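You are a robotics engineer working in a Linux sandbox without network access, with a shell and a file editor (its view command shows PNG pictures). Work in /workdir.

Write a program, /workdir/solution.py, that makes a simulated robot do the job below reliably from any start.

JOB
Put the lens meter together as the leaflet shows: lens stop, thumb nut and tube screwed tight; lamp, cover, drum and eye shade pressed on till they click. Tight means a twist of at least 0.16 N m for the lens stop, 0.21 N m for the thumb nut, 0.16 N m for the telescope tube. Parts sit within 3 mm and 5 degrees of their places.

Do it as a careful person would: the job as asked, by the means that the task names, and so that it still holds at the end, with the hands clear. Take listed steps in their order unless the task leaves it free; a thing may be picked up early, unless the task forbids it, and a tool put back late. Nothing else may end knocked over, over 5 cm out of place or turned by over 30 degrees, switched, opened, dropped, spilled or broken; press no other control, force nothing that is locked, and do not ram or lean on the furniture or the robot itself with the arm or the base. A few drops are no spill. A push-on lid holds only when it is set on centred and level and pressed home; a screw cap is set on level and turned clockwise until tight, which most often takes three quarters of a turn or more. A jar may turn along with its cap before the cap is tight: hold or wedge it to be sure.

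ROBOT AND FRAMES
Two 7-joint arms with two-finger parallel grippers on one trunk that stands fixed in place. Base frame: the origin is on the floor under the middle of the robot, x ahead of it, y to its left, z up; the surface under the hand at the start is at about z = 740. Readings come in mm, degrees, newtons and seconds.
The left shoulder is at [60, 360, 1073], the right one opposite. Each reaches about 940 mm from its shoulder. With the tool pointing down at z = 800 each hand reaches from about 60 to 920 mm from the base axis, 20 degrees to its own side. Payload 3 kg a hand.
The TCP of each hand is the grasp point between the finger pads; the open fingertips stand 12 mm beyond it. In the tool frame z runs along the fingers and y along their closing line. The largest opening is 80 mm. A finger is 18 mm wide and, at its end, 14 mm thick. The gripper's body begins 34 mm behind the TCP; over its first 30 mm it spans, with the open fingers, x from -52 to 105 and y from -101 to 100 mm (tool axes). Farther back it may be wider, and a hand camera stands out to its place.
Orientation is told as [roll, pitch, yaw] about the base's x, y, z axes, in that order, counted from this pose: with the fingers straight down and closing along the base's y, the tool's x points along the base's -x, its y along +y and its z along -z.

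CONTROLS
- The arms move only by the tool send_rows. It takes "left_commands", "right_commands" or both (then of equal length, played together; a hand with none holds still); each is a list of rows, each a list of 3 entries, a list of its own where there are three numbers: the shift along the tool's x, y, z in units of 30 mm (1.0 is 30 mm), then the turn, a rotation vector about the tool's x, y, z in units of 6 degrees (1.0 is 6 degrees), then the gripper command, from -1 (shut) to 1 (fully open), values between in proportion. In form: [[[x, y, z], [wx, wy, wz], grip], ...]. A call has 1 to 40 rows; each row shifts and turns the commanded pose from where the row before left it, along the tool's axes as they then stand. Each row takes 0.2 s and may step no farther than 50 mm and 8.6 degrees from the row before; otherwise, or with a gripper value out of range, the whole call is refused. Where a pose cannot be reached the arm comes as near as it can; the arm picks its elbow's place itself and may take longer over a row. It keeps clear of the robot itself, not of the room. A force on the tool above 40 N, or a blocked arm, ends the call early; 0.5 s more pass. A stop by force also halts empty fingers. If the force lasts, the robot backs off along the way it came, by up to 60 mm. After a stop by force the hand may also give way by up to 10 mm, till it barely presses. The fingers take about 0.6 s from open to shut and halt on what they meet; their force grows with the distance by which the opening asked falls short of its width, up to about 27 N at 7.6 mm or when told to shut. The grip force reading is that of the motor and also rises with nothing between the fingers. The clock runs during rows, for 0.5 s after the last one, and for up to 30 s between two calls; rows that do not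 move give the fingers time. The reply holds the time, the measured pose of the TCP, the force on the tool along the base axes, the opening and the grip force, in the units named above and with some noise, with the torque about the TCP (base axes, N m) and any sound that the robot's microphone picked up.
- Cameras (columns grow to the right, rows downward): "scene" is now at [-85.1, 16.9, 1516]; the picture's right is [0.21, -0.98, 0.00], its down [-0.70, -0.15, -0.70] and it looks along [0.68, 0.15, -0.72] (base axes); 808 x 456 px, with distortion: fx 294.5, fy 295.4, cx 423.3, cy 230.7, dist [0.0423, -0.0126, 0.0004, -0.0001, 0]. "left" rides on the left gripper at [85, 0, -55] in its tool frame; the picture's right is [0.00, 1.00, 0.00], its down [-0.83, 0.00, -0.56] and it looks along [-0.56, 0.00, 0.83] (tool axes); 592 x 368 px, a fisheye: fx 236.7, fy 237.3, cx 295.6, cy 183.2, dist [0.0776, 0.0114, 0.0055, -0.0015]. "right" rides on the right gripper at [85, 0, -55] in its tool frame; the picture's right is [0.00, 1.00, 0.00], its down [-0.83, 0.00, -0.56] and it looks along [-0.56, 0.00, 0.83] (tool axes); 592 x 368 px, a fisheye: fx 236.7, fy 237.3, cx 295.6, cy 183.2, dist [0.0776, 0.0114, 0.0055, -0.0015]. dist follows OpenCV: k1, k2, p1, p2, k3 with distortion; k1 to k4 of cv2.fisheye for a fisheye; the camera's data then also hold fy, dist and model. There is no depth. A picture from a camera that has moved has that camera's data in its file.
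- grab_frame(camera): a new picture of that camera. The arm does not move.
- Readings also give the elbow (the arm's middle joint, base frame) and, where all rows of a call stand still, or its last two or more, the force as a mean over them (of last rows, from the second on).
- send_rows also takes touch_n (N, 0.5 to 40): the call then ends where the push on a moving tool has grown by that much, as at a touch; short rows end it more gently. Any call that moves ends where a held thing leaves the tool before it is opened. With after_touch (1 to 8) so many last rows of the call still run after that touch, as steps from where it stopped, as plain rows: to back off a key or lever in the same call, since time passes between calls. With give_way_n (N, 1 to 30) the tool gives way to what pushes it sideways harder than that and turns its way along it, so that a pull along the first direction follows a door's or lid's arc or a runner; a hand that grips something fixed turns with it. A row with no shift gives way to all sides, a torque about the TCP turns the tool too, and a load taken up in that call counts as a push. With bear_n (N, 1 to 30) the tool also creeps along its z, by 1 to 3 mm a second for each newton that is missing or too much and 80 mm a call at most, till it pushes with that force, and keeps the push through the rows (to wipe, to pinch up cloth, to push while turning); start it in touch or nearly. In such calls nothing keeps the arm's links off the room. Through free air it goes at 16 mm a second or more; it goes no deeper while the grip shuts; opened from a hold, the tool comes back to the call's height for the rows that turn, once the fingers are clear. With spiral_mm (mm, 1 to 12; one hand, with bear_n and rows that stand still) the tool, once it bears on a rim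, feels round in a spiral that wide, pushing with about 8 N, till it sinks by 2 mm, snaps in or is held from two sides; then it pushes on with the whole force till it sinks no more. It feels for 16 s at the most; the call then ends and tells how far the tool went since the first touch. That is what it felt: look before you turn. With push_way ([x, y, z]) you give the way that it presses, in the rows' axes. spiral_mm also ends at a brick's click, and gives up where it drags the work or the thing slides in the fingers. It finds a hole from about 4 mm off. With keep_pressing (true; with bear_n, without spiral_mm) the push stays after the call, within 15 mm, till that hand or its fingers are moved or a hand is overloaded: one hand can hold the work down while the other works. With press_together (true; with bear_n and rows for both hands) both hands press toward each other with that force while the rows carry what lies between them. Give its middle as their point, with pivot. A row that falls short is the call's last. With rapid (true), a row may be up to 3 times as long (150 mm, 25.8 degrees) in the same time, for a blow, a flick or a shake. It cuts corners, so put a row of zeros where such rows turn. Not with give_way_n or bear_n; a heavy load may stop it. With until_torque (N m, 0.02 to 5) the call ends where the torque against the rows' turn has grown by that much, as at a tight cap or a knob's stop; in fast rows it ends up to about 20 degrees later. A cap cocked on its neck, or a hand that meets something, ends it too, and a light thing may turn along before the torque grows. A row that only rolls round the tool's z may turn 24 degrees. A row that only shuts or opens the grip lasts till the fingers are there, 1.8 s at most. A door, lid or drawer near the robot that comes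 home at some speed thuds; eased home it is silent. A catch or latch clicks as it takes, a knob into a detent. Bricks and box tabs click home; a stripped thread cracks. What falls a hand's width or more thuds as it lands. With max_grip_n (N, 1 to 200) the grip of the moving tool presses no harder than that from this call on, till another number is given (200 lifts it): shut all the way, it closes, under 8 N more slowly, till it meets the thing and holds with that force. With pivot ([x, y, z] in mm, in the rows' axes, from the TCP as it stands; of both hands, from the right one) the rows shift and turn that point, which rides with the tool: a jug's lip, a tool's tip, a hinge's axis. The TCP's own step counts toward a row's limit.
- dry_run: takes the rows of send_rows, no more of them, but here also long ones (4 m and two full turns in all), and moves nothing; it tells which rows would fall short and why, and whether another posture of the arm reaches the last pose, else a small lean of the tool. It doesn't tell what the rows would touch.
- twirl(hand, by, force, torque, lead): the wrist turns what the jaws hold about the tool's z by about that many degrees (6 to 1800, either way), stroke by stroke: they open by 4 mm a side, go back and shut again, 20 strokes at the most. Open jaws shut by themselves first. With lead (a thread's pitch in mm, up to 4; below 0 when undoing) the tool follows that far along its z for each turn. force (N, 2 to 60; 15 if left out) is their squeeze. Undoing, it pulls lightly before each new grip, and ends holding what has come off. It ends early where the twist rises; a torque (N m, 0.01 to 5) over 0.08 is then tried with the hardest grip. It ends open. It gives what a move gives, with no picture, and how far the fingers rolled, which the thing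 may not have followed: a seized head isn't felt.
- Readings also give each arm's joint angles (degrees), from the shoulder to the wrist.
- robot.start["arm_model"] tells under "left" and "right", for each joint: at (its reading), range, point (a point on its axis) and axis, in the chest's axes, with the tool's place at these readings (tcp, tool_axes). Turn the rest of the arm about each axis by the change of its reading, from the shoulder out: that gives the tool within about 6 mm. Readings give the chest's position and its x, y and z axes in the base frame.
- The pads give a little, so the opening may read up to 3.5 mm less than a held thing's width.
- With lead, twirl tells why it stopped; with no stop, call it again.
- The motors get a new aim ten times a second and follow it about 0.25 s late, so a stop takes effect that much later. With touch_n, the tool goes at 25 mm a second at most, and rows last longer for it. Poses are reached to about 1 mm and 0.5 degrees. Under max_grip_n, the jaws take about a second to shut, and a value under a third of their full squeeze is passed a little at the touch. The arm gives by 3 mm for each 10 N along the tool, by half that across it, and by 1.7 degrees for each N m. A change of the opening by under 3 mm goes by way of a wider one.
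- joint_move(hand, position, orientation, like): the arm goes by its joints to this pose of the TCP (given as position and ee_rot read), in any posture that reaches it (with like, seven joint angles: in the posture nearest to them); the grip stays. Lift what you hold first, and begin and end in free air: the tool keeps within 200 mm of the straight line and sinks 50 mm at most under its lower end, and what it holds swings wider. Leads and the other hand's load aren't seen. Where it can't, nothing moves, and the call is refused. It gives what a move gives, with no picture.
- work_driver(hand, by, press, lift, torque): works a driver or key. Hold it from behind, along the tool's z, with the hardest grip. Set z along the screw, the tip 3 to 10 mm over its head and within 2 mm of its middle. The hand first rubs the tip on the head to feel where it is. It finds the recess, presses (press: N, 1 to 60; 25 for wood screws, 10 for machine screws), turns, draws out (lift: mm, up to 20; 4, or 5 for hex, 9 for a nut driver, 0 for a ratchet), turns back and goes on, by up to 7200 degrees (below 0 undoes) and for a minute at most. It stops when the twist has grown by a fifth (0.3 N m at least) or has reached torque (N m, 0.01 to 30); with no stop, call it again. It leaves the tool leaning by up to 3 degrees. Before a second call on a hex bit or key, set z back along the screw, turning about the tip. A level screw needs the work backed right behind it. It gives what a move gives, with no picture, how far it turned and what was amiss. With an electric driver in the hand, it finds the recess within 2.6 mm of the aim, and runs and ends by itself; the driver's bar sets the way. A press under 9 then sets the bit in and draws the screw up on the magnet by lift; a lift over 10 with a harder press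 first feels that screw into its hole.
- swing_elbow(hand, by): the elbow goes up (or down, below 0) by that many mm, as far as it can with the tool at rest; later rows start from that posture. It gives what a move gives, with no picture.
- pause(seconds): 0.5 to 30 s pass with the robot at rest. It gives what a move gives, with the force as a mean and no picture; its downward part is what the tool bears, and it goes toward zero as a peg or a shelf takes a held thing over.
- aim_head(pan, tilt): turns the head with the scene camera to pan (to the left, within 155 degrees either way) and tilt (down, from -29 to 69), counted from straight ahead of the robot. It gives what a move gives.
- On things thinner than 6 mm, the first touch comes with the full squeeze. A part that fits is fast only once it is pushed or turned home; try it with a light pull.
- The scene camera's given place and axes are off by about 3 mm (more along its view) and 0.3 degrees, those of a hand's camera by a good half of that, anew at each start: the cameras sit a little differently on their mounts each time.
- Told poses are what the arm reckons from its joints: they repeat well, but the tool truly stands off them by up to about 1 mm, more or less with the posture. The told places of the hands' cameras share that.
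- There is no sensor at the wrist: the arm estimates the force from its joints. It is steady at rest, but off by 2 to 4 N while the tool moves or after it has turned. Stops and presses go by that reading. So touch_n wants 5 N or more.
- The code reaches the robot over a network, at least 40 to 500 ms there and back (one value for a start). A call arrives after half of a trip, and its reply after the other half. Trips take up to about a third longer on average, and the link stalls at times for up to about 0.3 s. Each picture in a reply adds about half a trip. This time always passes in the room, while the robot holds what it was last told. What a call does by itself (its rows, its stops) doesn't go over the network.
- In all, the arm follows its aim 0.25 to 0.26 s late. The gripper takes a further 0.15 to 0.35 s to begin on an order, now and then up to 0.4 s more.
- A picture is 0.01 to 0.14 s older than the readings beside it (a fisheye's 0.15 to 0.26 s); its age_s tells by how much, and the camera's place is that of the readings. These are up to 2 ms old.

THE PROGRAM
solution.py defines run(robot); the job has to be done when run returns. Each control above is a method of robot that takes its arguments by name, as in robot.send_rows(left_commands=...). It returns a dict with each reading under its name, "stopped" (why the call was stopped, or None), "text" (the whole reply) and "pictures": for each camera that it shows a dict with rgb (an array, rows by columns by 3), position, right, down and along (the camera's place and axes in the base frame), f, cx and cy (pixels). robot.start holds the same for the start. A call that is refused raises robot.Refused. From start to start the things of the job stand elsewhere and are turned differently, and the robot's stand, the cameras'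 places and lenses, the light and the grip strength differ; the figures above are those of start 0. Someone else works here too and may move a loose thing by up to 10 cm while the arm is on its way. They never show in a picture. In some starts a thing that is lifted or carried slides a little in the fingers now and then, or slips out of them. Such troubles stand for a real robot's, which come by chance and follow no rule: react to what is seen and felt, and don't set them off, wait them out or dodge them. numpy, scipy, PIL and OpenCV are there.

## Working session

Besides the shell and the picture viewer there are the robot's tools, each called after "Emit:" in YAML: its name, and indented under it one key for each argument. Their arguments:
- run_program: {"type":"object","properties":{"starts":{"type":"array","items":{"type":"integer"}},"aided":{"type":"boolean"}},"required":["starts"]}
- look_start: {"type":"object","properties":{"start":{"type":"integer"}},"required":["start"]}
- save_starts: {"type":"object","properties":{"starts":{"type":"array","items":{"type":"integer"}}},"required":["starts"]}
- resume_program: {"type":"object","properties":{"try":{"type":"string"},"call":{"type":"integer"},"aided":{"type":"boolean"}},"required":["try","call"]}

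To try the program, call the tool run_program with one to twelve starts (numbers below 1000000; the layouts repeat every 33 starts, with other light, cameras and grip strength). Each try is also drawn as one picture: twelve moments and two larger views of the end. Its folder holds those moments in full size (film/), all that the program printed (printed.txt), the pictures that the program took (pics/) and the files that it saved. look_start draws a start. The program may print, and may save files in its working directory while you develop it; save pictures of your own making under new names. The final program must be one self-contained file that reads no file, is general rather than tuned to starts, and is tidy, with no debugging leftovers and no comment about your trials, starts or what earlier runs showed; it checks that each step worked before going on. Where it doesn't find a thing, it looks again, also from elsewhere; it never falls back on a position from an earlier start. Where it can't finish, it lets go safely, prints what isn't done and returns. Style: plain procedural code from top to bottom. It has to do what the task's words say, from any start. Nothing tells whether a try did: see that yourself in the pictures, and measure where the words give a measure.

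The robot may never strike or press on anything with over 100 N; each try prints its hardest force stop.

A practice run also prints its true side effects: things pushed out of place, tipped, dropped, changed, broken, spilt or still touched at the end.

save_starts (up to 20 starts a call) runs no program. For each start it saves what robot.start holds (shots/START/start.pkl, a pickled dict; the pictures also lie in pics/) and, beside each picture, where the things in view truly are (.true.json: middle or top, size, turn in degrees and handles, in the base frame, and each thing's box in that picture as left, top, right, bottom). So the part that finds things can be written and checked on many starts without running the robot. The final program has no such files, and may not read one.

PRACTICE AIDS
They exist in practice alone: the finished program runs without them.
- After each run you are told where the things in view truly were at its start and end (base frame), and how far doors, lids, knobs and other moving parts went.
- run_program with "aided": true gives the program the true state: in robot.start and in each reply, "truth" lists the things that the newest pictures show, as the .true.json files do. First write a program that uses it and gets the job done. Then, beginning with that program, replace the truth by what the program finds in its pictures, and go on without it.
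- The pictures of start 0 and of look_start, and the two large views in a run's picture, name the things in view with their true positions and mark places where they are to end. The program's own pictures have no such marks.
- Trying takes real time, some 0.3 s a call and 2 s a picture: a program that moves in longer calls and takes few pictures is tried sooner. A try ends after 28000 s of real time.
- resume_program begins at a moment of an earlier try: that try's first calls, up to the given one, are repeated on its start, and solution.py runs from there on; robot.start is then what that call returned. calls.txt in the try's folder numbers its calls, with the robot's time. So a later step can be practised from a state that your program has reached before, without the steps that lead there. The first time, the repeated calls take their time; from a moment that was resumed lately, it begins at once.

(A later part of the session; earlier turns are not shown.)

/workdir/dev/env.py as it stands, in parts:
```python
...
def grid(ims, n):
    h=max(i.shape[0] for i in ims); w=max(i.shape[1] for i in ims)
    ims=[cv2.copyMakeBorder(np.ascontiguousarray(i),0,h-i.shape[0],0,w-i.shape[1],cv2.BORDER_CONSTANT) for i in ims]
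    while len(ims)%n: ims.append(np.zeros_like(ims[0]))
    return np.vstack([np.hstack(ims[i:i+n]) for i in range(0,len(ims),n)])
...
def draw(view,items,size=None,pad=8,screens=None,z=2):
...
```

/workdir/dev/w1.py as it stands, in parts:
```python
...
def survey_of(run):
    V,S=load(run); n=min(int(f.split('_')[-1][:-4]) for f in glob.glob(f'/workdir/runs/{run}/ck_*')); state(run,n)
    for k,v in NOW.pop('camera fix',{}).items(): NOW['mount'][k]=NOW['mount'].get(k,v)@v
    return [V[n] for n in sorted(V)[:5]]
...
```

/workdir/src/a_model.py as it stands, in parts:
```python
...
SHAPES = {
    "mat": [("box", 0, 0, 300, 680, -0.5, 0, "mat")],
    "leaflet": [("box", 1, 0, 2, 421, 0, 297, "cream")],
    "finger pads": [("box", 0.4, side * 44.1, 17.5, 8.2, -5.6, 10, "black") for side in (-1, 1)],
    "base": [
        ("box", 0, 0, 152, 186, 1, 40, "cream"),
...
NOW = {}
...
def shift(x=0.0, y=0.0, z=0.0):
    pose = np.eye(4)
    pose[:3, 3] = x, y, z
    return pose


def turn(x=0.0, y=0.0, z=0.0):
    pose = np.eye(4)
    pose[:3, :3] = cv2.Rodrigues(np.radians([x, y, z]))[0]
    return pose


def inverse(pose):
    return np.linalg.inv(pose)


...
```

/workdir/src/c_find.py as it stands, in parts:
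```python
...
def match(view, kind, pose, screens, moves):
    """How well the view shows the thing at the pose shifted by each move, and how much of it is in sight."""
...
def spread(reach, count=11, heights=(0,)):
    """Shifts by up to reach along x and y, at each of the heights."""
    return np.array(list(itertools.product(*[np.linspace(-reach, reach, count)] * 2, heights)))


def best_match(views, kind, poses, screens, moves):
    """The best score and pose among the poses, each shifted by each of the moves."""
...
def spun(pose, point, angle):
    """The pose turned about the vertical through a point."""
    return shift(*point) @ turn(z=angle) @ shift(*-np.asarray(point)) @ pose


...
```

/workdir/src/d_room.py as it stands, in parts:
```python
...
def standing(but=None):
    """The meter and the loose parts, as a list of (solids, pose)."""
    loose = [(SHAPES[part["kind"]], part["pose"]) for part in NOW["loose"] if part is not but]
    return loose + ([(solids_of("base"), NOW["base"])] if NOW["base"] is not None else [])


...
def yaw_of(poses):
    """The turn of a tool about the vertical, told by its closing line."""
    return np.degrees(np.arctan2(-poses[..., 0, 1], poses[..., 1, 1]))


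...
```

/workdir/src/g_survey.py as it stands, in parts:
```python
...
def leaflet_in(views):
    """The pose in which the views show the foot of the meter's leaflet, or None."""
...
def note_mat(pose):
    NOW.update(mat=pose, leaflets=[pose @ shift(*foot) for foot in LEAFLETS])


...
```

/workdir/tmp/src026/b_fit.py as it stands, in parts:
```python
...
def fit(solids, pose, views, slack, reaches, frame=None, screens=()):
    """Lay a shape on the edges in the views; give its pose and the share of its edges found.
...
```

```bash
cd /workdir && cat dev/mock.py dev/build.py dev/debug.py dev/ed.py; cat dev/sum.sh
```

```text
"""mock.py START [slip-kinds...]: logic test of solution.py on a crude kinematic stand-in"""
from env import *
import types, runpy
s=int(sys.argv[1]); slips=list(sys.argv[2:]); rng=np.random.default_rng(s)
world(s); d=NOW['reading']; NOW['failed']={h:[] for h in HANDS}
for k in wanted(): NOW['loose'].append(dict(kind=k,pose=shift(*free_spots(k,relief(),np.arange(-100,130,20),1)[0])))
parts=NOW['loose']; base=NOW['base']; mat=NOW['mat']
T={h:tool(h) for h in HANDS}; W={h:80. for h in HANDS}; H={h:None for h in HANDS}; S=dict(t=0.,hard=True)
Minv=np.linalg.inv(np.float32([[1/3,1,-0.5],[1/3,-1,-0.5],[1/3,0,1]]))
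def col(p): l,_,r,b,_,_=PAINTS[p or 'steel']; return np.exp(np.array([l+4.85+(0.25 if p in(None,'steel') else 0),r,b])@Minv)-10
def render(h):
    pic=dict(d['pictures'][h]); v=make_view(h,pic,T[h],W[h]); px=lattice(np.arange(592),np.arange(368))[...,:2].swapaxes(0,1).reshape(-1,2)
    rays=to_rays(v,px); eye=eye_pose(v)[:3,3]; D=np.full(len(rays),np.inf); C=np.tile([150.,138,116],(len(rays),1))
    pads=[("box",0.4,sd*(W[h]/2+4.1),17.5,8.2,-5.6,10,"black") for sd in(-1,1)]
    for sol,P in [(SHAPES['mat'],mat),(SHAPES['base'],base),(pads,T[h])]+[(SHAPES[p['kind']],p['pose']) for p in parts]:
        q=carry(P,creases(sol,4.)[:,:3]); c=unit(q.mean(0)-eye); m=np.flatnonzero(rays@c>(unit(q-eye)@c).min()-0.003)
        if not len(m): continue
        dep,wh=cast(sol,P,eye,rays[m]); ok=dep<D[m]; m,dep,wh=m[ok],dep[ok],wh[ok]; D[m]=dep
        loc=carry(inverse(P),eye+rays[m]*dep[:,None]); A=np.array([x[1:7] for x in sol],float)[wh]
        flat=np.minimum(abs(loc[:,2]-A[:,4]),abs(loc[:,2]-A[:,5]))<0.1; xs=abs(abs(loc[:,0]-A[:,0])-A[:,2]/2)<0.1
        C[m]=np.array([col(x[7]) if x[7] or not hollow(x) else col('black') for x in sol])[wh]*np.where(flat,1.08,np.where(xs,0.72,0.86))[:,None]
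    pic['rgb']=np.uint8(np.clip(cv2.GaussianBlur(C.reshape(368,592,3),(0,0),0.8)+rng.normal(0,1.5,(368,592,3)),0,255)); return pic
def reply(stopped=None,**k):
    r=dict(d,stopped=stopped,clock=round(S['t'],1),**k); r.pop('arm_model')
    for h in HANDS:
        r[h+'_position']=T[h][:3,3].round(1).tolist(); r[h+'_ee_rot']=Rotation.from_matrix((T[h]@DOWN)[:3,:3]).as_euler('xyz',degrees=True).round(1).tolist(); r[h+'_gripper_width']=round(W[h],1)
        r[h+'_wrist_torque']=[0,0,0.4 if H[h] and S['hard'] else 0]
    return r
class Refused(Exception): pass
def send_rows(touch_n=None,rapid=False,max_grip_n=None,bear_n=None,spiral_mm=None,push_way=None,**k):
    (key,rows),=k.items(); h=key.split('_')[0]; assert 1<=len(rows)<=40; json.dumps(rows)
    if max_grip_n: S['hard']=max_grip_n>50
    for sh,tu,g in rows:
        if np.linalg.norm(sh)*30>50*(1+2*rapid) or np.linalg.norm(tu)*6>8.6*(1+2*rapid): print('ROW TOO LONG',sh,tu); raise Refused('row too long')
    S['t']+=0.8
    for sh,tu,g in rows:
        S['t']+=0.2; old=T[h]; T[h]=T[h]@shift(*np.array(sh)*30)@turn(*np.array(tu)*6); w=(g+1)*40
        if H[h] and w>W[h]:
            p=H[h][0]; H[h]=None
            if p.get('seat') is not None: p['pose'][2,3]=p['seat']
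        if not H[h]:
            for p in parts if w<W[h]-3 else []:
                ws=[max(W[h]/2-cast(SHAPES[p['kind']],p['pose'],carry(T[h],(x,sd*W[h]/2,z)),-sd*T[h][None,:3,1])[0][0] for x in(-8,-4,0,4,8) for z in(-6,0,6,11)) for sd in(-1,1)] if apart(p['pose'],T[h])[0]<120 else [-1,-1]
                if sum(ws)>w: W[h]=sum(ws); H[h]=(p,shift(0,(ws[0]-ws[1])/2,0)@inverse(T[h])@p['pose'],T[h][2,3])
            if not H[h]: W[h]=w
        if H[h]:
            p=H[h][0]; p['pose']=T[h]@H[h][1]
            if p['kind'] in slips and T[h][2,3]>H[h][2]+25:
                slips.remove(p['kind']); R=rests(p['kind']); H[h]=None; W[h]=0.; NOW['loose']=[q for q in parts if q is not p]; c=p['pose'][:2,3].copy()
                while 1:
                    p['pose']=shift(*c+rng.normal(0,25,2),740)@turn(z=rng.uniform(0,360))@R[rng.integers(1,len(R))]
                    if relief()[0][cells(carry(p['pose'],corners(p['kind'])))].max()<741: break
                print('DROP',p['kind'],carry(p['pose'],middle(p['kind'])),p['pose'][2,:3]); return reply('the held thing left the tool')
            for kind,seat,e in STEPS:
                off=carry(inverse(base),p['pose'][:3,3])-seat
                if kind==p['kind'] and np.hypot(*off[:2])<2 and off[2]<LET_GO.get(kind,0)+2 and p['pose'][2,2]>0.99:
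                    p['seat']=740+seat[2]; dz=LET_GO.get(kind,0)-off[2]
                    if touch_n and dz>0 and kind!='wheel':
                        T[h]=shift(z=dz)@T[h]; p['pose']=T[h]@H[h][1]; return reply("touch; row's line",**({'heard':'snap'} if kind in PRESSED else {}))
    return reply()
def joint_move(hand,position,orientation,like): T[hand]=rd({'_position':position,'_ee_rot':orientation},''); return reply()
robot=types.SimpleNamespace(start=d,Refused=Refused,send_rows=send_rows,joint_move=joint_move,dry_run=lambda **k:{},pause=lambda seconds:reply(),grab_frame=lambda camera:{'pictures':{camera:render(camera)}})
os.makedirs(f'/workdir/runs/mock{s}',exist_ok=True); os.chdir(f'/workdir/runs/mock{s}'); os.system('rm -f *')
runpy.run_path('/workdir/solution.py')['run'](robot)
"""build.py [final] | [resume RUN N] [+extra.py]"""
import glob, sys, re
a=[x for x in sys.argv[1:] if not x.startswith('+')]; extra=[x[1:] for x in sys.argv[1:] if x.startswith('+')]
src='\n\n'.join(open(f).read().strip('\n')+'\n' for f in sorted(glob.glob('/workdir/src/[a-z]_*.py')))
if a[:1]==['final']:
    out=[];ded=None
    for l in src.split('\n'):
        ind=len(l)-len(l.lstrip())
        if ded is not None and l.strip() and ind<=ded: ded=None
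        if l.endswith('#dbg'):
            if l.strip().startswith('if not resumed'): ded=ind
            continue
        out.append(l[4:] if ded is not None else l)
    src='\n'.join(out)
else:
    for e in extra: src+='\n\n'+open('/workdir/dev/'+e).read()
    src+=open('/workdir/dev/debug.py').read()
    if a[:1]==['resume']:
        src+=f"\nRESUME_N={a[2]}\nRESUME="+repr(open(glob.glob(f'/workdir/runs/{a[1]}*/ck_{a[2]}.pkl')[0],'rb').read())+'\n'
compile(src,'solution.py','exec'); open('/workdir/solution.py','w').write(src); print(len(src.split('\n')),'lines')


# ================= dev only =================
import pickle as _pk, sys as _sys, time as _time, traceback as _tb, os as _os, glob as _glob
np.set_printoptions(precision=2, suppress=True, linewidth=200)
DEV = {"n": 0, "views": [], "k": 0}
def note(*a, quiet=False):
    quiet or print(*a, file=DEV["log"], flush=True); print(*a, file=DEV["full"], flush=True)
_STD = ('stops so far','stopped','text','clock','pictures','truth','chest position','chest axes','head pan, tilt')
def note_reply(control, arguments, r):
    h = "left" if "left_commands" in arguments else "right" if "right_commands" in arguments else arguments.get("hand", NOW.get("hand") or "left")
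    a = {k: (len(v) if k.endswith("commands") else np.round(v, 2).tolist() if not isinstance(v, (str, bool)) else v) for k, v in arguments.items()}
    extra = {k: v for k, v in r.items() if k not in _STD and not k.startswith(("left_", "right_", "stopped")) and "joints allow" not in k}
    print(f"      #{DEV['n']} {r['clock']} {control[:6]} {a} p{r[h+'_position']} r{r[h+'_ee_rot']} F{r[h+'_wrist_force']} T{r[h+'_wrist_torque']} w{r[h+'_gripper_width']} g{r[h+'_grip_force']} q{np.round(r[h+'_joint angles']).astype(int).tolist()}", r["stopped"] or "", extra or "", file=DEV["full"], flush=True)
    if extra or r["stopped"]: print(f"    #{DEV['n']}", (r["stopped"] or "").split("): ")[-1].replace("the force on the tool changed by as much as was asked", "touch").replace("the commanded pose now lies on the row's line, as far along as the tool got", "line"), extra or "", file=DEV["log"], flush=True)
def note_miss(a, b): print("        miss", (a - b)[:3, 3], turn_of(a @ inverse(b)), file=DEV["full"], flush=True)
def note_view(view):
    view["n"] = DEV["n"]; view["truth"] = DEV.get("truth")
    DEV["views"].append(dict({k: v for k, v in view.items() if k != "rgb"}, rgb=cv2.imencode(".png", np.uint8(view["rgb"]), [cv2.IMWRITE_PNG_COMPRESSION, 1])[1]))
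    with open("views.bin", "ab") as f: _pk.dump(DEV["views"][-1], f)
    DEV["views"][-1] = None
_look = look
def look(hand):
    view = _look(hand); note_view(view); return view
def show(view, tag, items):
    uv = np.vstack([outline(view, s, T, [own_hand(view)] + [o for o in items if o[1] is not T])[1] for s, T in items] + [np.zeros((0, 2))])
    last = outline(view, *items[-1], [])[1]
    DEV.setdefault("shows", []).append((view["n"], tag, uv, last, items))
def note_route(kind, p):
    A, B = p["from"] @ p["onset"], p["to"] @ p["grip"]
    pitch = lambda T: np.degrees(np.arctan2(-T[2, 0], -T[2, 2]))
    note(f"{kind} #{DEV['n']} t={NOW['reading']['clock']} {p['hand']} pitch {pitch(A):.0f}->{pitch(B):.0f} yaw {yaw_of(A):.0f}->{yaw_of(B):.0f} w{p['width']} cost {cost_of(p):.1f}", "" if np.allclose(p["grip"], p["onset"]) else "SLANT %s" % turn_of(p["onset"] @ inverse(p["grip"])).round(), "" if p["seats"] else "VIA %s" % p["to"][:2, 3])
def note_part(tag, score, kind, pose): note(tag, kind, round(score, 2), carry(pose, middle(kind)).round(), "" if pose[2, 2] > 0.99 else "up %s" % pose[2, :3])
def final_look():
    try:
        views = views_from(viewpoints(carry(NOW["base"], (0, -20, 120)), 170, 2))
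        for hand in HANDS: park(hand)
    except Exception: note(_tb.format_exc())
def checkpoint(tag, **more):
    _pk.dump(({k: v for k, v in NOW.items() if k not in ("robot", "creases")}, more), open(f"ck_{DEV['n']}.pkl", "wb"))
    print("checkpoint", tag, DEV["n"], file=DEV["full"], flush=True)
def resumed(robot):
    if robot.start["clock"] < 0.5: return False
    state, DEV["more"] = _pk.loads(RESUME)
    NOW.update(state, robot=robot, creases={}); DEV["n"] = RESUME_N
    for k, v in NOW.pop("camera fix", {}).items(): NOW["mount"][k] = NOW["mount"].get(k, v) @ v
    return True
class _Count:
    def __init__(self, robot): self._r = robot
    def __getattr__(self, k):
        v = getattr(self._r, k)
        if k in ("start", "Refused"): return v
        def f(**kw):
            DEV["n"] += 1
            r = v(**kw)
            if k == "grab_frame": DEV["truth"] = r.get("truth")
            return r
        return f
_run = run
def run(robot):
    DEV["log"] = open("log.txt", "w"); DEV["full"] = open("full.txt", "w"); t = _time.time()
    try: _run(_Count(robot))
    except Exception: note(_tb.format_exc()); print("CRASH")
    note("END real", round(_time.time() - t), "cpu", round(_time.process_time()), "clock", NOW["reading"]["clock"], "calls", DEV["n"], "pics", len(DEV["views"]))
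    _pk.dump((DEV["views"], DEV.get("shows", []), {k: v for k, v in NOW.items() if k not in ("robot", "creases")}), open("views.pkl", "wb"))
def sub(f,a,b):
    f='/workdir/src/'+f; s=open(f).read(); assert s.count(a)==1,(f,a,s.count(a)); open(f,'w').write(s.replace(a,b))
def span(f,a,z,b):
    "replace from a up to (not including) z"
    f='/workdir/src/'+f; s=open(f).read(); i=s.index(a); j=s.index(z,i+1) if z else len(s); open(f,'w').write(s[:i]+b+s[j:])
#!/bin/sh
# sum.sh RUNPREFIX : short digest per try
for d in /workdir/runs/$1_start*; do echo "== ${d##*start} $(grep -o "heard': '[a-z, ]*" $d/full.txt | cut -c10- | tr '\n' ' ')| $(grep -E '^[a-z]+ #|  tighten' $d/log.txt | awk '/#/{k=$1} /tighten/{if(k!=l)printf "%s: ",k; l=k; printf "%s%s ",$2,($5>0.55?"s":"")}') | g$(grep -o ' g[0-9.]* ' $d/full.txt | tr -d ' g' | sort -n | tail -1)"; awk '/^[a-z]+ #/{k=$1} /SETBACK|passed its limit|blocked|out of reach|Traceback|SLID|spiral \[|  press|tamp/{if(!(k=="tube"&&/spiral/)&&!(k=="shade"&&/tamp/))print "     " k ":" substr($0,1,90)}' $d/log.txt; done
```

```bash
cd /workdir/dev && cat > _t.py <<'E'
from w1 import *
for run in sys.argv[1:]:
    vs=survey_of(run); M=NOW['mat']; NOW['loose']=[]; note_mat(M)
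    pose=leaflet_in(vs)@turn(y=27); b=inverse(M)@pose
    print(run,b[:2,3].round(),yaw_of(b).round(1))
    for dx in range(-6,19,2):
        p=M@shift(dx)@inverse(M)@pose
        sc,q=best_match(vs,'leaflet',[spun(p,p[:3,3],y) for y in np.arange(-2,2.1,0.5)],standing(),np.array([[0,y,0] for y in range(-8,9)]))
        b=inverse(M)@q
        print('   ',dx,round(sc,3),b[:2,3].round(),yaw_of(b).round(1),[round(match(v,'leaflet',q,standing(),np.zeros((1,3)))[0][0],2) for v in vs],[round(match(v,'leaflet',q,standing(),np.zeros((1,3)))[1],2) for v in vs])
E
OMP_NUM_THREADS=1 python _t.py 026_start117 024_start85 2>&1 | tail -40; sed -n 1,233p ../src/b_fit.py
```

```text
026_start117 [ 170. -168.] 1.0
    -6 0.539 [ 164. -171.] 3.0 [np.float64(0.56), np.float64(0.52), np.float64(0.57), np.float64(0.52), np.float64(0.54)] [np.float64(0.21), np.float64(0.32), np.float64(0.4), np.float64(0.33), np.float64(0.34)]
    -4 0.569 [ 166. -168.] 1.5 [np.float64(0.55), np.float64(0.58), np.float64(0.54), np.float64(0.57), np.float64(0.6)] [np.float64(0.21), np.float64(0.32), np.float64(0.4), np.float64(0.33), np.float64(0.33)]
    -2 0.578 [ 168. -168.] 1.5 [np.float64(0.54), np.float64(0.6), np.float64(0.56), np.float64(0.56), np.float64(0.62)] [np.float64(0.22), np.float64(0.33), np.float64(0.39), np.float64(0.33), np.float64(0.33)]
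    0 0.573 [ 170. -167.] 0.5 [np.float64(0.55), np.float64(0.63), np.float64(0.57), np.float64(0.37), np.float64(0.59)] [np.float64(0.22), np.float64(0.35), np.float64(0.4), np.float64(0.32), np.float64(0.33)]
    2 0.557 [ 172. -169.] 1.5 [np.float64(0.47), np.float64(0.62), np.float64(0.58), np.float64(0.46), np.float64(0.59)] [np.float64(0.22), np.float64(0.34), np.float64(0.36), np.float64(0.32), np.float64(0.3)]
    4 0.539 [ 174. -169.] 1.0 [np.float64(0.46), np.float64(0.61), np.float64(0.6), np.float64(0.54), np.float64(0.46)] [np.float64(0.22), np.float64(0.35), np.float64(0.36), np.float64(0.32), np.float64(0.29)]
    6 0.555 [ 176. -168.] -0.5 [np.float64(0.52), np.float64(0.5), np.float64(0.57), np.float64(0.62), np.float64(0.55)] [np.float64(0.22), np.float64(0.35), np.float64(0.37), np.float64(0.36), np.float64(0.3)]
    8 0.557 [ 178. -167.] -1.0 [np.float64(0.51), np.float64(0.5), np.float64(0.56), np.float64(0.66), np.float64(0.55)] [np.float64(0.22), np.float64(0.36), np.float64(0.36), np.float64(0.36), np.float64(0.3)]
    10 0.559 [ 180. -170.] 0.5 [np.float64(0.4), np.float64(0.57), np.float64(0.54), np.float64(0.64), np.float64(0.62)] [np.float64(0.23), np.float64(0.35), np.float64(0.35), np.float64(0.36), np.float64(0.29)]
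    12 0.551 [ 182. -170.] -0.0 [np.float64(0.43), np.float64(0.55), np.float64(0.56), np.float64(0.57), np.float64(0.62)] [np.float64(0.23), np.float64(0.35), np.float64(0.35), np.float64(0.36), np.float64(0.29)]
    14 0.511 [ 184. -169.] -1.0 [np.float64(0.46), np.float64(0.46), np.float64(0.58), np.float64(0.47), np.float64(0.61)] [np.float64(0.23), np.float64(0.35), np.float64(0.36), np.float64(0.37), np.float64(0.29)]
    16 0.491 [ 186. -168.] -1.0 [np.float64(0.45), np.float64(0.49), np.float64(0.54), np.float64(0.42), np.float64(0.56)] [np.float64(0.22), np.float64(0.35), np.float64(0.35), np.float64(0.37), np.float64(0.29)]
    18 0.482 [ 188. -172.] 2.5 [np.float64(0.35), np.float64(0.56), np.float64(0.5), np.float64(0.44), np.float64(0.5)] [np.float64(0.22), np.float64(0.35), np.float64(0.32), np.float64(0.36), np.float64(0.29)]
024_start85 [ 154. -207.] 1.5
    -6 0.562 [ 148. -208.] 3.5 [np.float64(0.55), np.float64(0.45), np.float64(0.58), np.float64(0.57), np.float64(0.62)] [np.float64(0.26), np.float64(0.34), np.float64(0.36), np.float64(0.41), np.float64(0.38)]
    -4 0.577 [ 150. -207.] 2.5 [np.float64(0.58), np.float64(0.5), np.float64(0.6), np.float64(0.57), np.float64(0.63)] [np.float64(0.25), np.float64(0.34), np.float64(0.36), np.float64(0.42), np.float64(0.39)]
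    -2 0.602 [ 152. -201.] -0.0 [np.float64(0.68), np.float64(0.61), np.float64(0.58), np.float64(0.59), np.float64(0.62)] [np.float64(0.24), np.float64(0.32), np.float64(0.42), np.float64(0.43), np.float64(0.4)]
    0 0.61 [ 154. -206.] 1.5 [np.float64(0.6), np.float64(0.57), np.float64(0.62), np.float64(0.61), np.float64(0.65)] [np.float64(0.25), np.float64(0.33), np.float64(0.36), np.float64(0.43), np.float64(0.4)]
    2 0.598 [ 156. -207.] 1.5 [np.float64(0.58), np.float64(0.57), np.float64(0.6), np.float64(0.6), np.float64(0.62)] [np.float64(0.25), np.float64(0.33), np.float64(0.36), np.float64(0.43), np.float64(0.41)]
    4 0.579 [ 158. -205.] -0.0 [np.float64(0.59), np.float64(0.57), np.float64(0.55), np.float64(0.58), np.float64(0.59)] [np.float64(0.24), np.float64(0.32), np.float64(0.39), np.float64(0.48), np.float64(0.42)]
    6 0.606 [ 160. -205.] -0.5 [np.float64(0.58), np.float64(0.59), np.float64(0.55), np.float64(0.66), np.float64(0.61)] [np.float64(0.24), np.float64(0.32), np.float64(0.4), np.float64(0.49), np.float64(0.42)]
    8 0.638 [ 162. -205.] -0.5 [np.float64(0.64), np.float64(0.62), np.float64(0.59), np.float64(0.7), np.float64(0.64)] [np.float64(0.24), np.float64(0.31), np.float64(0.39), np.float64(0.49), np.float64(0.42)]
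    10 0.621 [ 164. -206.] -0.5 [np.float64(0.65), np.float64(0.58), np.float64(0.62), np.float64(0.64), np.float64(0.62)] [np.float64(0.24), np.float64(0.31), np.float64(0.39), np.float64(0.49), np.float64(0.43)]
    12 0.563 [ 166. -205.] 1.0 [np.float64(0.55), np.float64(0.57), np.float64(0.51), np.float64(0.59), np.float64(0.59)] [np.float64(0.24), np.float64(0.31), np.float64(0.36), np.float64(0.48), np.float64(0.42)]
    14 0.552 [ 168. -208.] 1.5 [np.float64(0.54), np.float64(0.52), np.float64(0.53), np.float64(0.58), np.float64(0.57)] [np.float64(0.26), np.float64(0.32), np.float64(0.36), np.float64(0.48), np.float64(0.43)]
    16 0.529 [ 170. -208.] 1.5 [np.float64(0.45), np.float64(0.54), np.float64(0.53), np.float64(0.54), np.float64(0.55)] [np.float64(0.26), np.float64(0.31), np.float64(0.33), np.float64(0.48), np.float64(0.42)]
    18 0.491 [ 172. -209.] 1.5 [np.float64(0.41), np.float64(0.47), np.float64(0.52), np.float64(0.47), np.float64(0.54)] [np.float64(0.25), np.float64(0.31), np.float64(0.31), np.float64(0.48), np.float64(0.43)]
# ---------------------------------------------------------------- cameras


def told_pose(picture):
    pose = shift(*picture["position"])
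    u, _, v = np.linalg.svd(np.array([picture["right"], picture["down"], picture["along"]]).T)
    pose[:3, :3] = u @ v
    return pose


def make_view(name, picture, tool_pose, width):
    """A picture, with the pose and the finger opening of the tool that carries the camera."""
    return dict(picture, name=name, tool=tool_pose, width=width, rgb=np.float32(picture["rgb"]))


def eye_pose(view):
    return view["tool"] @ NOW["mount"][view["name"]]


def to_pixels(view, points):
    x, y, z = np.moveaxis(carry(inverse(eye_pose(view)), points), -1, 0)
    k = view["dist"]
    r = np.hypot(x, y) + 1e-9
    if view["model"] == "fisheye":
        t = np.minimum(np.arctan2(r, z), 1.7)
        bent = t * np.polyval([k[3], k[2], k[1], k[0], 1], t * t)
    else:
        t = np.minimum(r / np.maximum(z, 1e-3), 2.0)
        bent = t * np.polyval([k[4], k[1], k[0], 1], t * t)
    return np.stack([x * bent / r * view["f"] + view["cx"], y * bent / r * view["fy"] + view["cy"]], -1)


def to_rays(view, pixels):
    """Directions of a hand camera's pixels in the base frame."""
    flat = (np.asarray(pixels, float) - [view["cx"], view["cy"]]) / [view["f"], view["fy"]]
    k = view["dist"]
    known = np.linspace(0, 1.7, 600)
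    t = np.interp(np.linalg.norm(flat, axis=-1, keepdims=True),
                  known * np.polyval([k[3], k[2], k[1], k[0], 1], known ** 2), known)
    return np.concatenate([unit(flat) * np.sin(t), np.cos(t)], -1) @ eye_pose(view)[:3, :3].T


def in_picture(view, pixels):
    height, width = view["rgb"].shape[:2]
    u, v = pixels[..., 0], pixels[..., 1]
    inside = (u > 3) & (u < width - 4) & (v > 3) & (v < height - 4)
    return inside & (np.hypot(u - view["cx"], v - view["cy"]) < 0.485 * width)


def sample(image, pixels, how=cv2.INTER_LINEAR):
    pixels = np.float32(pixels)
    return cv2.remap(image, pixels[..., 0], pixels[..., 1], how)


# ---------------------------------------------------------------- what a shape looks like


def span(solid, eye, rays):
    """Distances at which rays from the eye enter and leave a solid."""
    _, x, y, a, b, bottom, top, _ = solid
    swell = 0.03 if hollow(solid) else -0.03
    start = eye - [x, y, (bottom + top) / 2]
    rays = rays + 1e-9
    axes = [0, 1, 2] if square(solid) else [2]
    half = np.array([a, b, top - bottom])[axes] / 2 + swell
    one, two = (-half - start[axes]) / rays[:, axes], (half - start[axes]) / rays[:, axes]
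    enter, leave = np.minimum(one, two).max(1), np.maximum(one, two).min(1)
    if square(solid):
        return enter, leave
    growth = (b - a) / (top - bottom) * rays[:, 2]
    radius = (a + b) / 2 + swell + (b - a) / (top - bottom) * start[2]
    qa = rays[:, 0] ** 2 + rays[:, 1] ** 2 - growth ** 2
    qb = rays[:, :2] @ start[:2] - radius * growth
    root = qb ** 2 - qa * (start[:2] @ start[:2] - radius ** 2)
    reach = np.sqrt(np.maximum(root, 0))
    near = np.where((qa < 0) & (growth < 0), -np.inf, (-qb - reach) / qa)
    far = np.where((qa < 0) & (growth > 0), np.inf, (-qb + reach) / qa)
    return np.maximum(enter, near), np.minimum(leave, far)


def cast(solids, pose, eye, rays):
    """For each ray: how far it gets into a shape's space, and which solid stops it."""
    eye, rays = carry(inverse(pose), eye), rays @ pose[:3, :3]
    depth, which = np.full(len(rays), np.inf), np.full(len(rays), -1)
    holes = []
    for i in reversed(range(len(solids))):
        enter, leave = span(solids[i], eye, rays)
        if hollow(solids[i]):
            holes = [(i, enter, leave)] + (holes if holes and holes[0][0] == i + 1 else [])
        elif np.any(enter < leave):
            met = np.full(len(rays), i)
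            for j, opens, ends in holes:
                through = (opens <= enter) & (enter < ends)
                enter, met = np.where(through, ends, enter), np.where(through, j, met)
            nearer = (enter < leave) & (enter > 0) & (enter < depth)
            depth, which = np.where(nearer, enter, depth), np.where(nearer, met, which)
    return depth, which


def line_points(start, end, step):
    start, end = np.array(start, float), np.array(end, float)
    count = max(1, int(np.linalg.norm(end - start) / step))
    along = (np.arange(count)[:, None] + 0.5) / count
    return np.c_[start + along * (end - start), np.tile(unit(end - start), (count, 1))]


def creases(solids, step):
    """Points along a shape's sharp edges, each followed by the edge's direction."""
    key = (tuple(solids), step)
    if key not in NOW["creases"]:
        found = []
        for solid in solids:
            _, x, y, a, b, bottom, top, _ = solid
            levels = [(b, top), (a, bottom)] if top - bottom > 1 else [(b, top)]
            if square(solid):
                ends = [(x + i * a / 2, y + j * b / 2) for i, j in ((-1, -1), (1, -1), (1, 1), (-1, 1))]
                for one, two in zip(ends, ends[1:] + ends[:1]):
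                    found += [line_points((*one, z), (*two, z), step) for _, z in levels]
                    if top - bottom > 5:
                        found.append(line_points((*one, bottom), (*one, top), step))
                continue
            for radius, z in levels:
                t = np.linspace(0, 2 * np.pi, max(8, int(6.3 * radius / step)), endpoint=False)
                found.append(np.c_[x + radius * np.cos(t), y + radius * np.sin(t), z + 0 * t,
                                   -np.sin(t), np.cos(t), 0 * t])
        NOW["creases"][key] = np.unique(np.vstack(found), axis=0)
    return NOW["creases"][key]


def flanks(solids, eye, step):
    """Like creases, for the lines where round solids turn away from the eye."""
    found = []
    for solid in solids:
        form, x, y, a, b, bottom, top, _ = solid
        east, north, up = eye - [x, y, bottom]
        lean = (a + (b - a) / (top - bottom) * up) / (np.hypot(east, north) + 1e-9)
        if form == "cone" and abs(lean) < 1:
            for side in (-1, 1):
                t = np.arctan2(north, east) + side * np.arccos(lean)
                found.append(line_points((x + a * np.cos(t), y + a * np.sin(t), bottom),
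                                         (x + b * np.cos(t), y + b * np.sin(t), top), step))
    return found


def own_hand(view):
    """The hand as far as it hides things from its own camera."""
    solids = [("box", 0, 0, 50, 206, -110, -33, None)]
    for side in (-1, 1):
        solids.append(("box", 0, side * (view["width"] / 2 + 7.5), 20, 17, -12, 13, None))
        solids.append(("box", 0, side * (view["width"] / 2 + 17), 23, 22, -35, -6, None))
    return solids, view["tool"]


def unhidden(view, points, screens):
    """Which points the camera sees past the screens, a list of (solids, pose)."""
    eye = eye_pose(view)[:3, 3]
    distance = np.linalg.norm(points - eye, axis=1)
    seen = in_picture(view, to_pixels(view, points))
    for solids, pose in screens:
        if seen.any():
            seen[seen] = cast(solids, pose, eye, unit(points[seen] - eye))[0] > distance[seen] - 0.4
    return seen


def outline(view, solids, pose, screens):
    """The edge points of a shape that a view shows, their pixels and their normals there.

    The last result is the share of the edges that the screens leave in sight.
    """
    eye = carry(inverse(pose), eye_pose(view)[:3, 3])
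    step = float(np.clip(round(np.linalg.norm(eye) / 110), 1, 4))
    edges = np.vstack([creases(solids, step)] + flanks(solids, eye, step))
    distance = np.linalg.norm(edges[:, :3] - eye, axis=1)
    edges = edges[cast(solids, np.eye(4), eye, unit(edges[:, :3] - eye))[0] > distance - 0.4]
    seen = unhidden(view, carry(pose, edges[:, :3]), screens)
    edges = edges[seen]
    points = carry(pose, edges[:, :3])
    pixels = to_pixels(view, points)
    along = unit(to_pixels(view, carry(pose, edges[:, :3] + 0.1 * edges[:, 3:])) - pixels)
    return points, pixels, along[:, ::-1] * [-1, 1], seen.sum() / max(1, len(seen))


# ---------------------------------------------------------------- fitting shapes to pictures


def nearest_edges(view, pixels, normals, reach):
    """Offset along each normal to the picture's edge there, and that edge's strength from 0 to 1."""
    steps = np.arange(-reach - 1, reach + 1.1, 0.25)
    lines = pixels[:, None] + normals[:, None] * steps[:, None]
    sideways = (normals[:, ::-1] * [-1, 1])[:, None]
    colours = sum(sample(view["rgb"], lines + side * sideways, cv2.INTER_CUBIC) for side in (-1, 0, 1)) / 3
    change = np.linalg.norm(colours[:, 6:] - colours[:, :-6], axis=2)
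    before, here, after = change[:, :-2], change[:, 1:-1], change[:, 2:]
    steps = steps[4:-4]
    merit = ((here >= before) & (here > after)) * here * np.exp(-1.4 * (steps / reach) ** 2)
    at = np.arange(len(pixels)), merit.argmax(1)
    fine = 0.125 * (before[at] - after[at]) / (before[at] - 2 * here[at] + after[at] - 1e-6)
    strength = np.clip((here[at] - 9) / 30, 0, 1) * (merit[at] > 0)
    return steps[at[1]] + np.clip(fine, -0.2, 0.2), strength


def edge_pulls(view, solids, pose, screens, reach, frame):
    """Normal equations for the shift and turn, in the frame's axes, that lays a shape on its picture."""
    points, pixels, normals, _ = outline(view, solids, pose, screens)
    if not len(points):
        return np.zeros((6, 6)), np.zeros(6), np.zeros(0)
    offsets, strength = nearest_edges(view, pixels, normals, reach)
    slopes = np.stack([((to_pixels(view, points + 0.05 * axis) - pixels) * normals).sum(1) / 0.05
                       for axis in frame[:3, :3].T], 1)
    slopes = np.c_[slopes, np.radians(np.cross(carry(inverse(frame), points), slopes))]
    weights = strength / (1 + (offsets / max(0.4, 0.7 * reach - 0.9)) ** 2)
    weighted = slopes.T * weights
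    return weighted @ slopes, weighted @ offsets, np.minimum(1, 2 * strength) * (abs(offsets) < 0.9)


def fit(solids, pose, views, slack, reaches, frame=None, screens=()):
    """Lay a shape on the edges in the views; give its pose and the share of its edges found.

    slack tells how far it may shift along and turn about the axes of the frame.
    """
    frame = shift(*pose[:3, 3]) if frame is None else frame
    stiffness = np.diag(1 / np.maximum(slack, 1e-4) ** 2)
    moved, fitted, found = np.zeros(6), pose, []
    for reach in reaches:
        matrix, vector, found = stiffness.copy(), -stiffness @ moved, [np.zeros(1)]
        for view in views:
            pulls = edge_pulls(view, solids, fitted, [own_hand(view), *screens], reach, frame)
            matrix, vector, found = matrix + pulls[0], vector + pulls[1], found + [pulls[2]]
        moved += np.linalg.solve(matrix, vector)
        fitted = frame @ shift(*moved[:3]) @ turn(*moved[3:]) @ inverse(frame) @ pose
    return fitted, np.concatenate(found).mean()
```

```bash
cd /workdir/dev && cat > _t.py <<'E'
from w1 import *
run=sys.argv[1]
vs=survey_of(run); M=NOW['mat']; NOW['loose']=[]; note_mat(M)
pose=M@shift(180,-170)@turn(y=27)
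ims=[draw(v,[(SHAPES['leaflet'],pose)],z=1.6) for v in vs[1:5]]
cv2.imwrite('/workdir/tmp/a.png',grid(ims,2))
E
OMP_NUM_THREADS=1 python _t.py 026_start117
```

```text
(no output)
```

View /workdir/tmp/a.png

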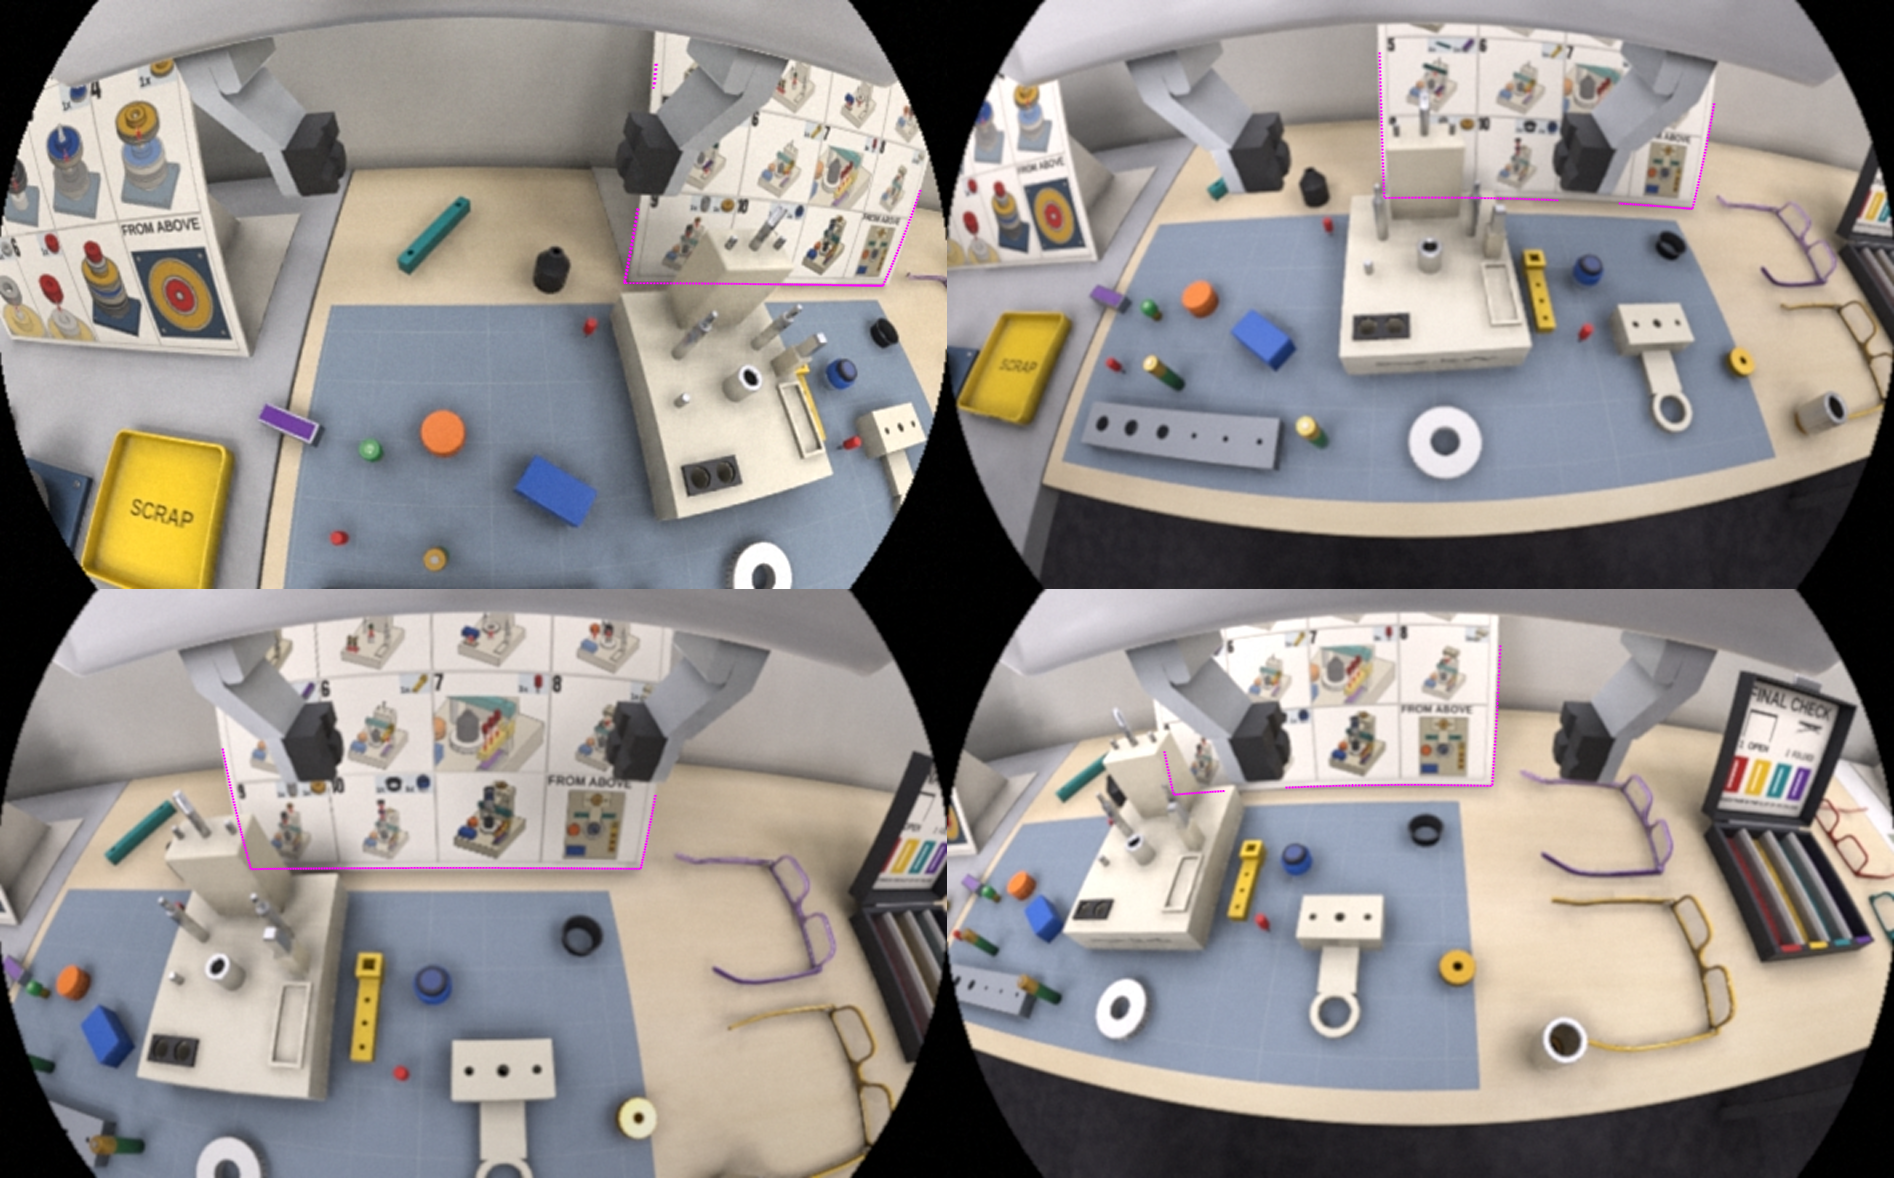

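```bash
cd /workdir/dev && cat > _t.py <<'E'
from w1 import *
for run in sys.argv[1:]:
    vs=survey_of(run); M=NOW['mat']; NOW['loose']=[]; note_mat(M)
    pose=leaflet_in(vs)@turn(y=27); b=inverse(M)@pose
    print(run,b[:2,3].round(),yaw_of(b).round(1))
    for dx in range(-12,13,4):
        p=M@shift(dx)@inverse(M)@pose
        q,sh=fit(SHAPES['leaflet'],p,vs,[5,5,0,0,0,2],(4,3,3,2,2,1.5,1.5),screens=standing())
        b=inverse(M)@q
        print('   ',dx,round(sh,3),round(best_match(vs,'leaflet',[q],standing(),spread(0.6,3))[0],3),b[:2,3].round(),yaw_of(b).round(1))
E
OMP_NUM_THREADS=1 python _t.py 026_start117 024_start85 019_start28 026_start128 2>&1 | tail -40
```

```text
026_start117 [ 170. -168.] 1.0
    -12 0.387 0.461 [ 153. -166.] 1.4
    -8 0.407 0.54 [ 165. -167.] 1.5
    -4 0.61 0.535 [ 172. -168.] 0.9
    0 0.61 0.546 [ 175. -170.] 1.2
    4 0.692 0.566 [ 179. -170.] 0.4
    8 0.691 0.58 [ 179. -169.] 0.5
    12 0.686 0.57 [ 179. -169.] 0.6
024_start85 [ 154. -207.] 1.5
    -12 0.584 0.603 [ 152. -208.] 1.7
    -8 0.584 0.603 [ 153. -208.] 1.6
    -4 0.589 0.607 [ 153. -208.] 1.6
    0 0.581 0.608 [ 154. -208.] 1.6
    4 0.468 0.601 [ 156. -208.] 1.4
    8 0.719 0.643 [ 162. -205.] -0.7
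    12 0.472 0.568 [ 167. -207.] 1.1
019_start28 [ 169. -184.] -0.5
    -12 0.425 0.498 [ 154. -182.] 0.0
    -8 0.506 0.548 [ 154. -176.] 0.0
    -4 0.442 0.567 [ 169. -184.] -0.6
    0 0.668 0.561 [ 176. -186.] -0.5
    4 0.695 0.577 [ 178. -186.] -0.8
    8 0.693 0.585 [ 178. -186.] -0.9
    12 0.68 0.585 [ 178. -186.] -0.9
026_start128 [ 179. -145.] 0.3
    -12 0.675 0.561 [ 177. -145.] 0.3
    -8 0.778 0.567 [ 178. -145.] 0.4
    -4 0.788 0.569 [ 178. -145.] 0.4
    0 0.788 0.568 [ 178. -145.] 0.4
    4 0.783 0.568 [ 179. -145.] 0.4
    8 0.557 0.511 [ 181. -146.] 1.4
    12 0.537 0.501 [ 189. -148.] 2.4
```

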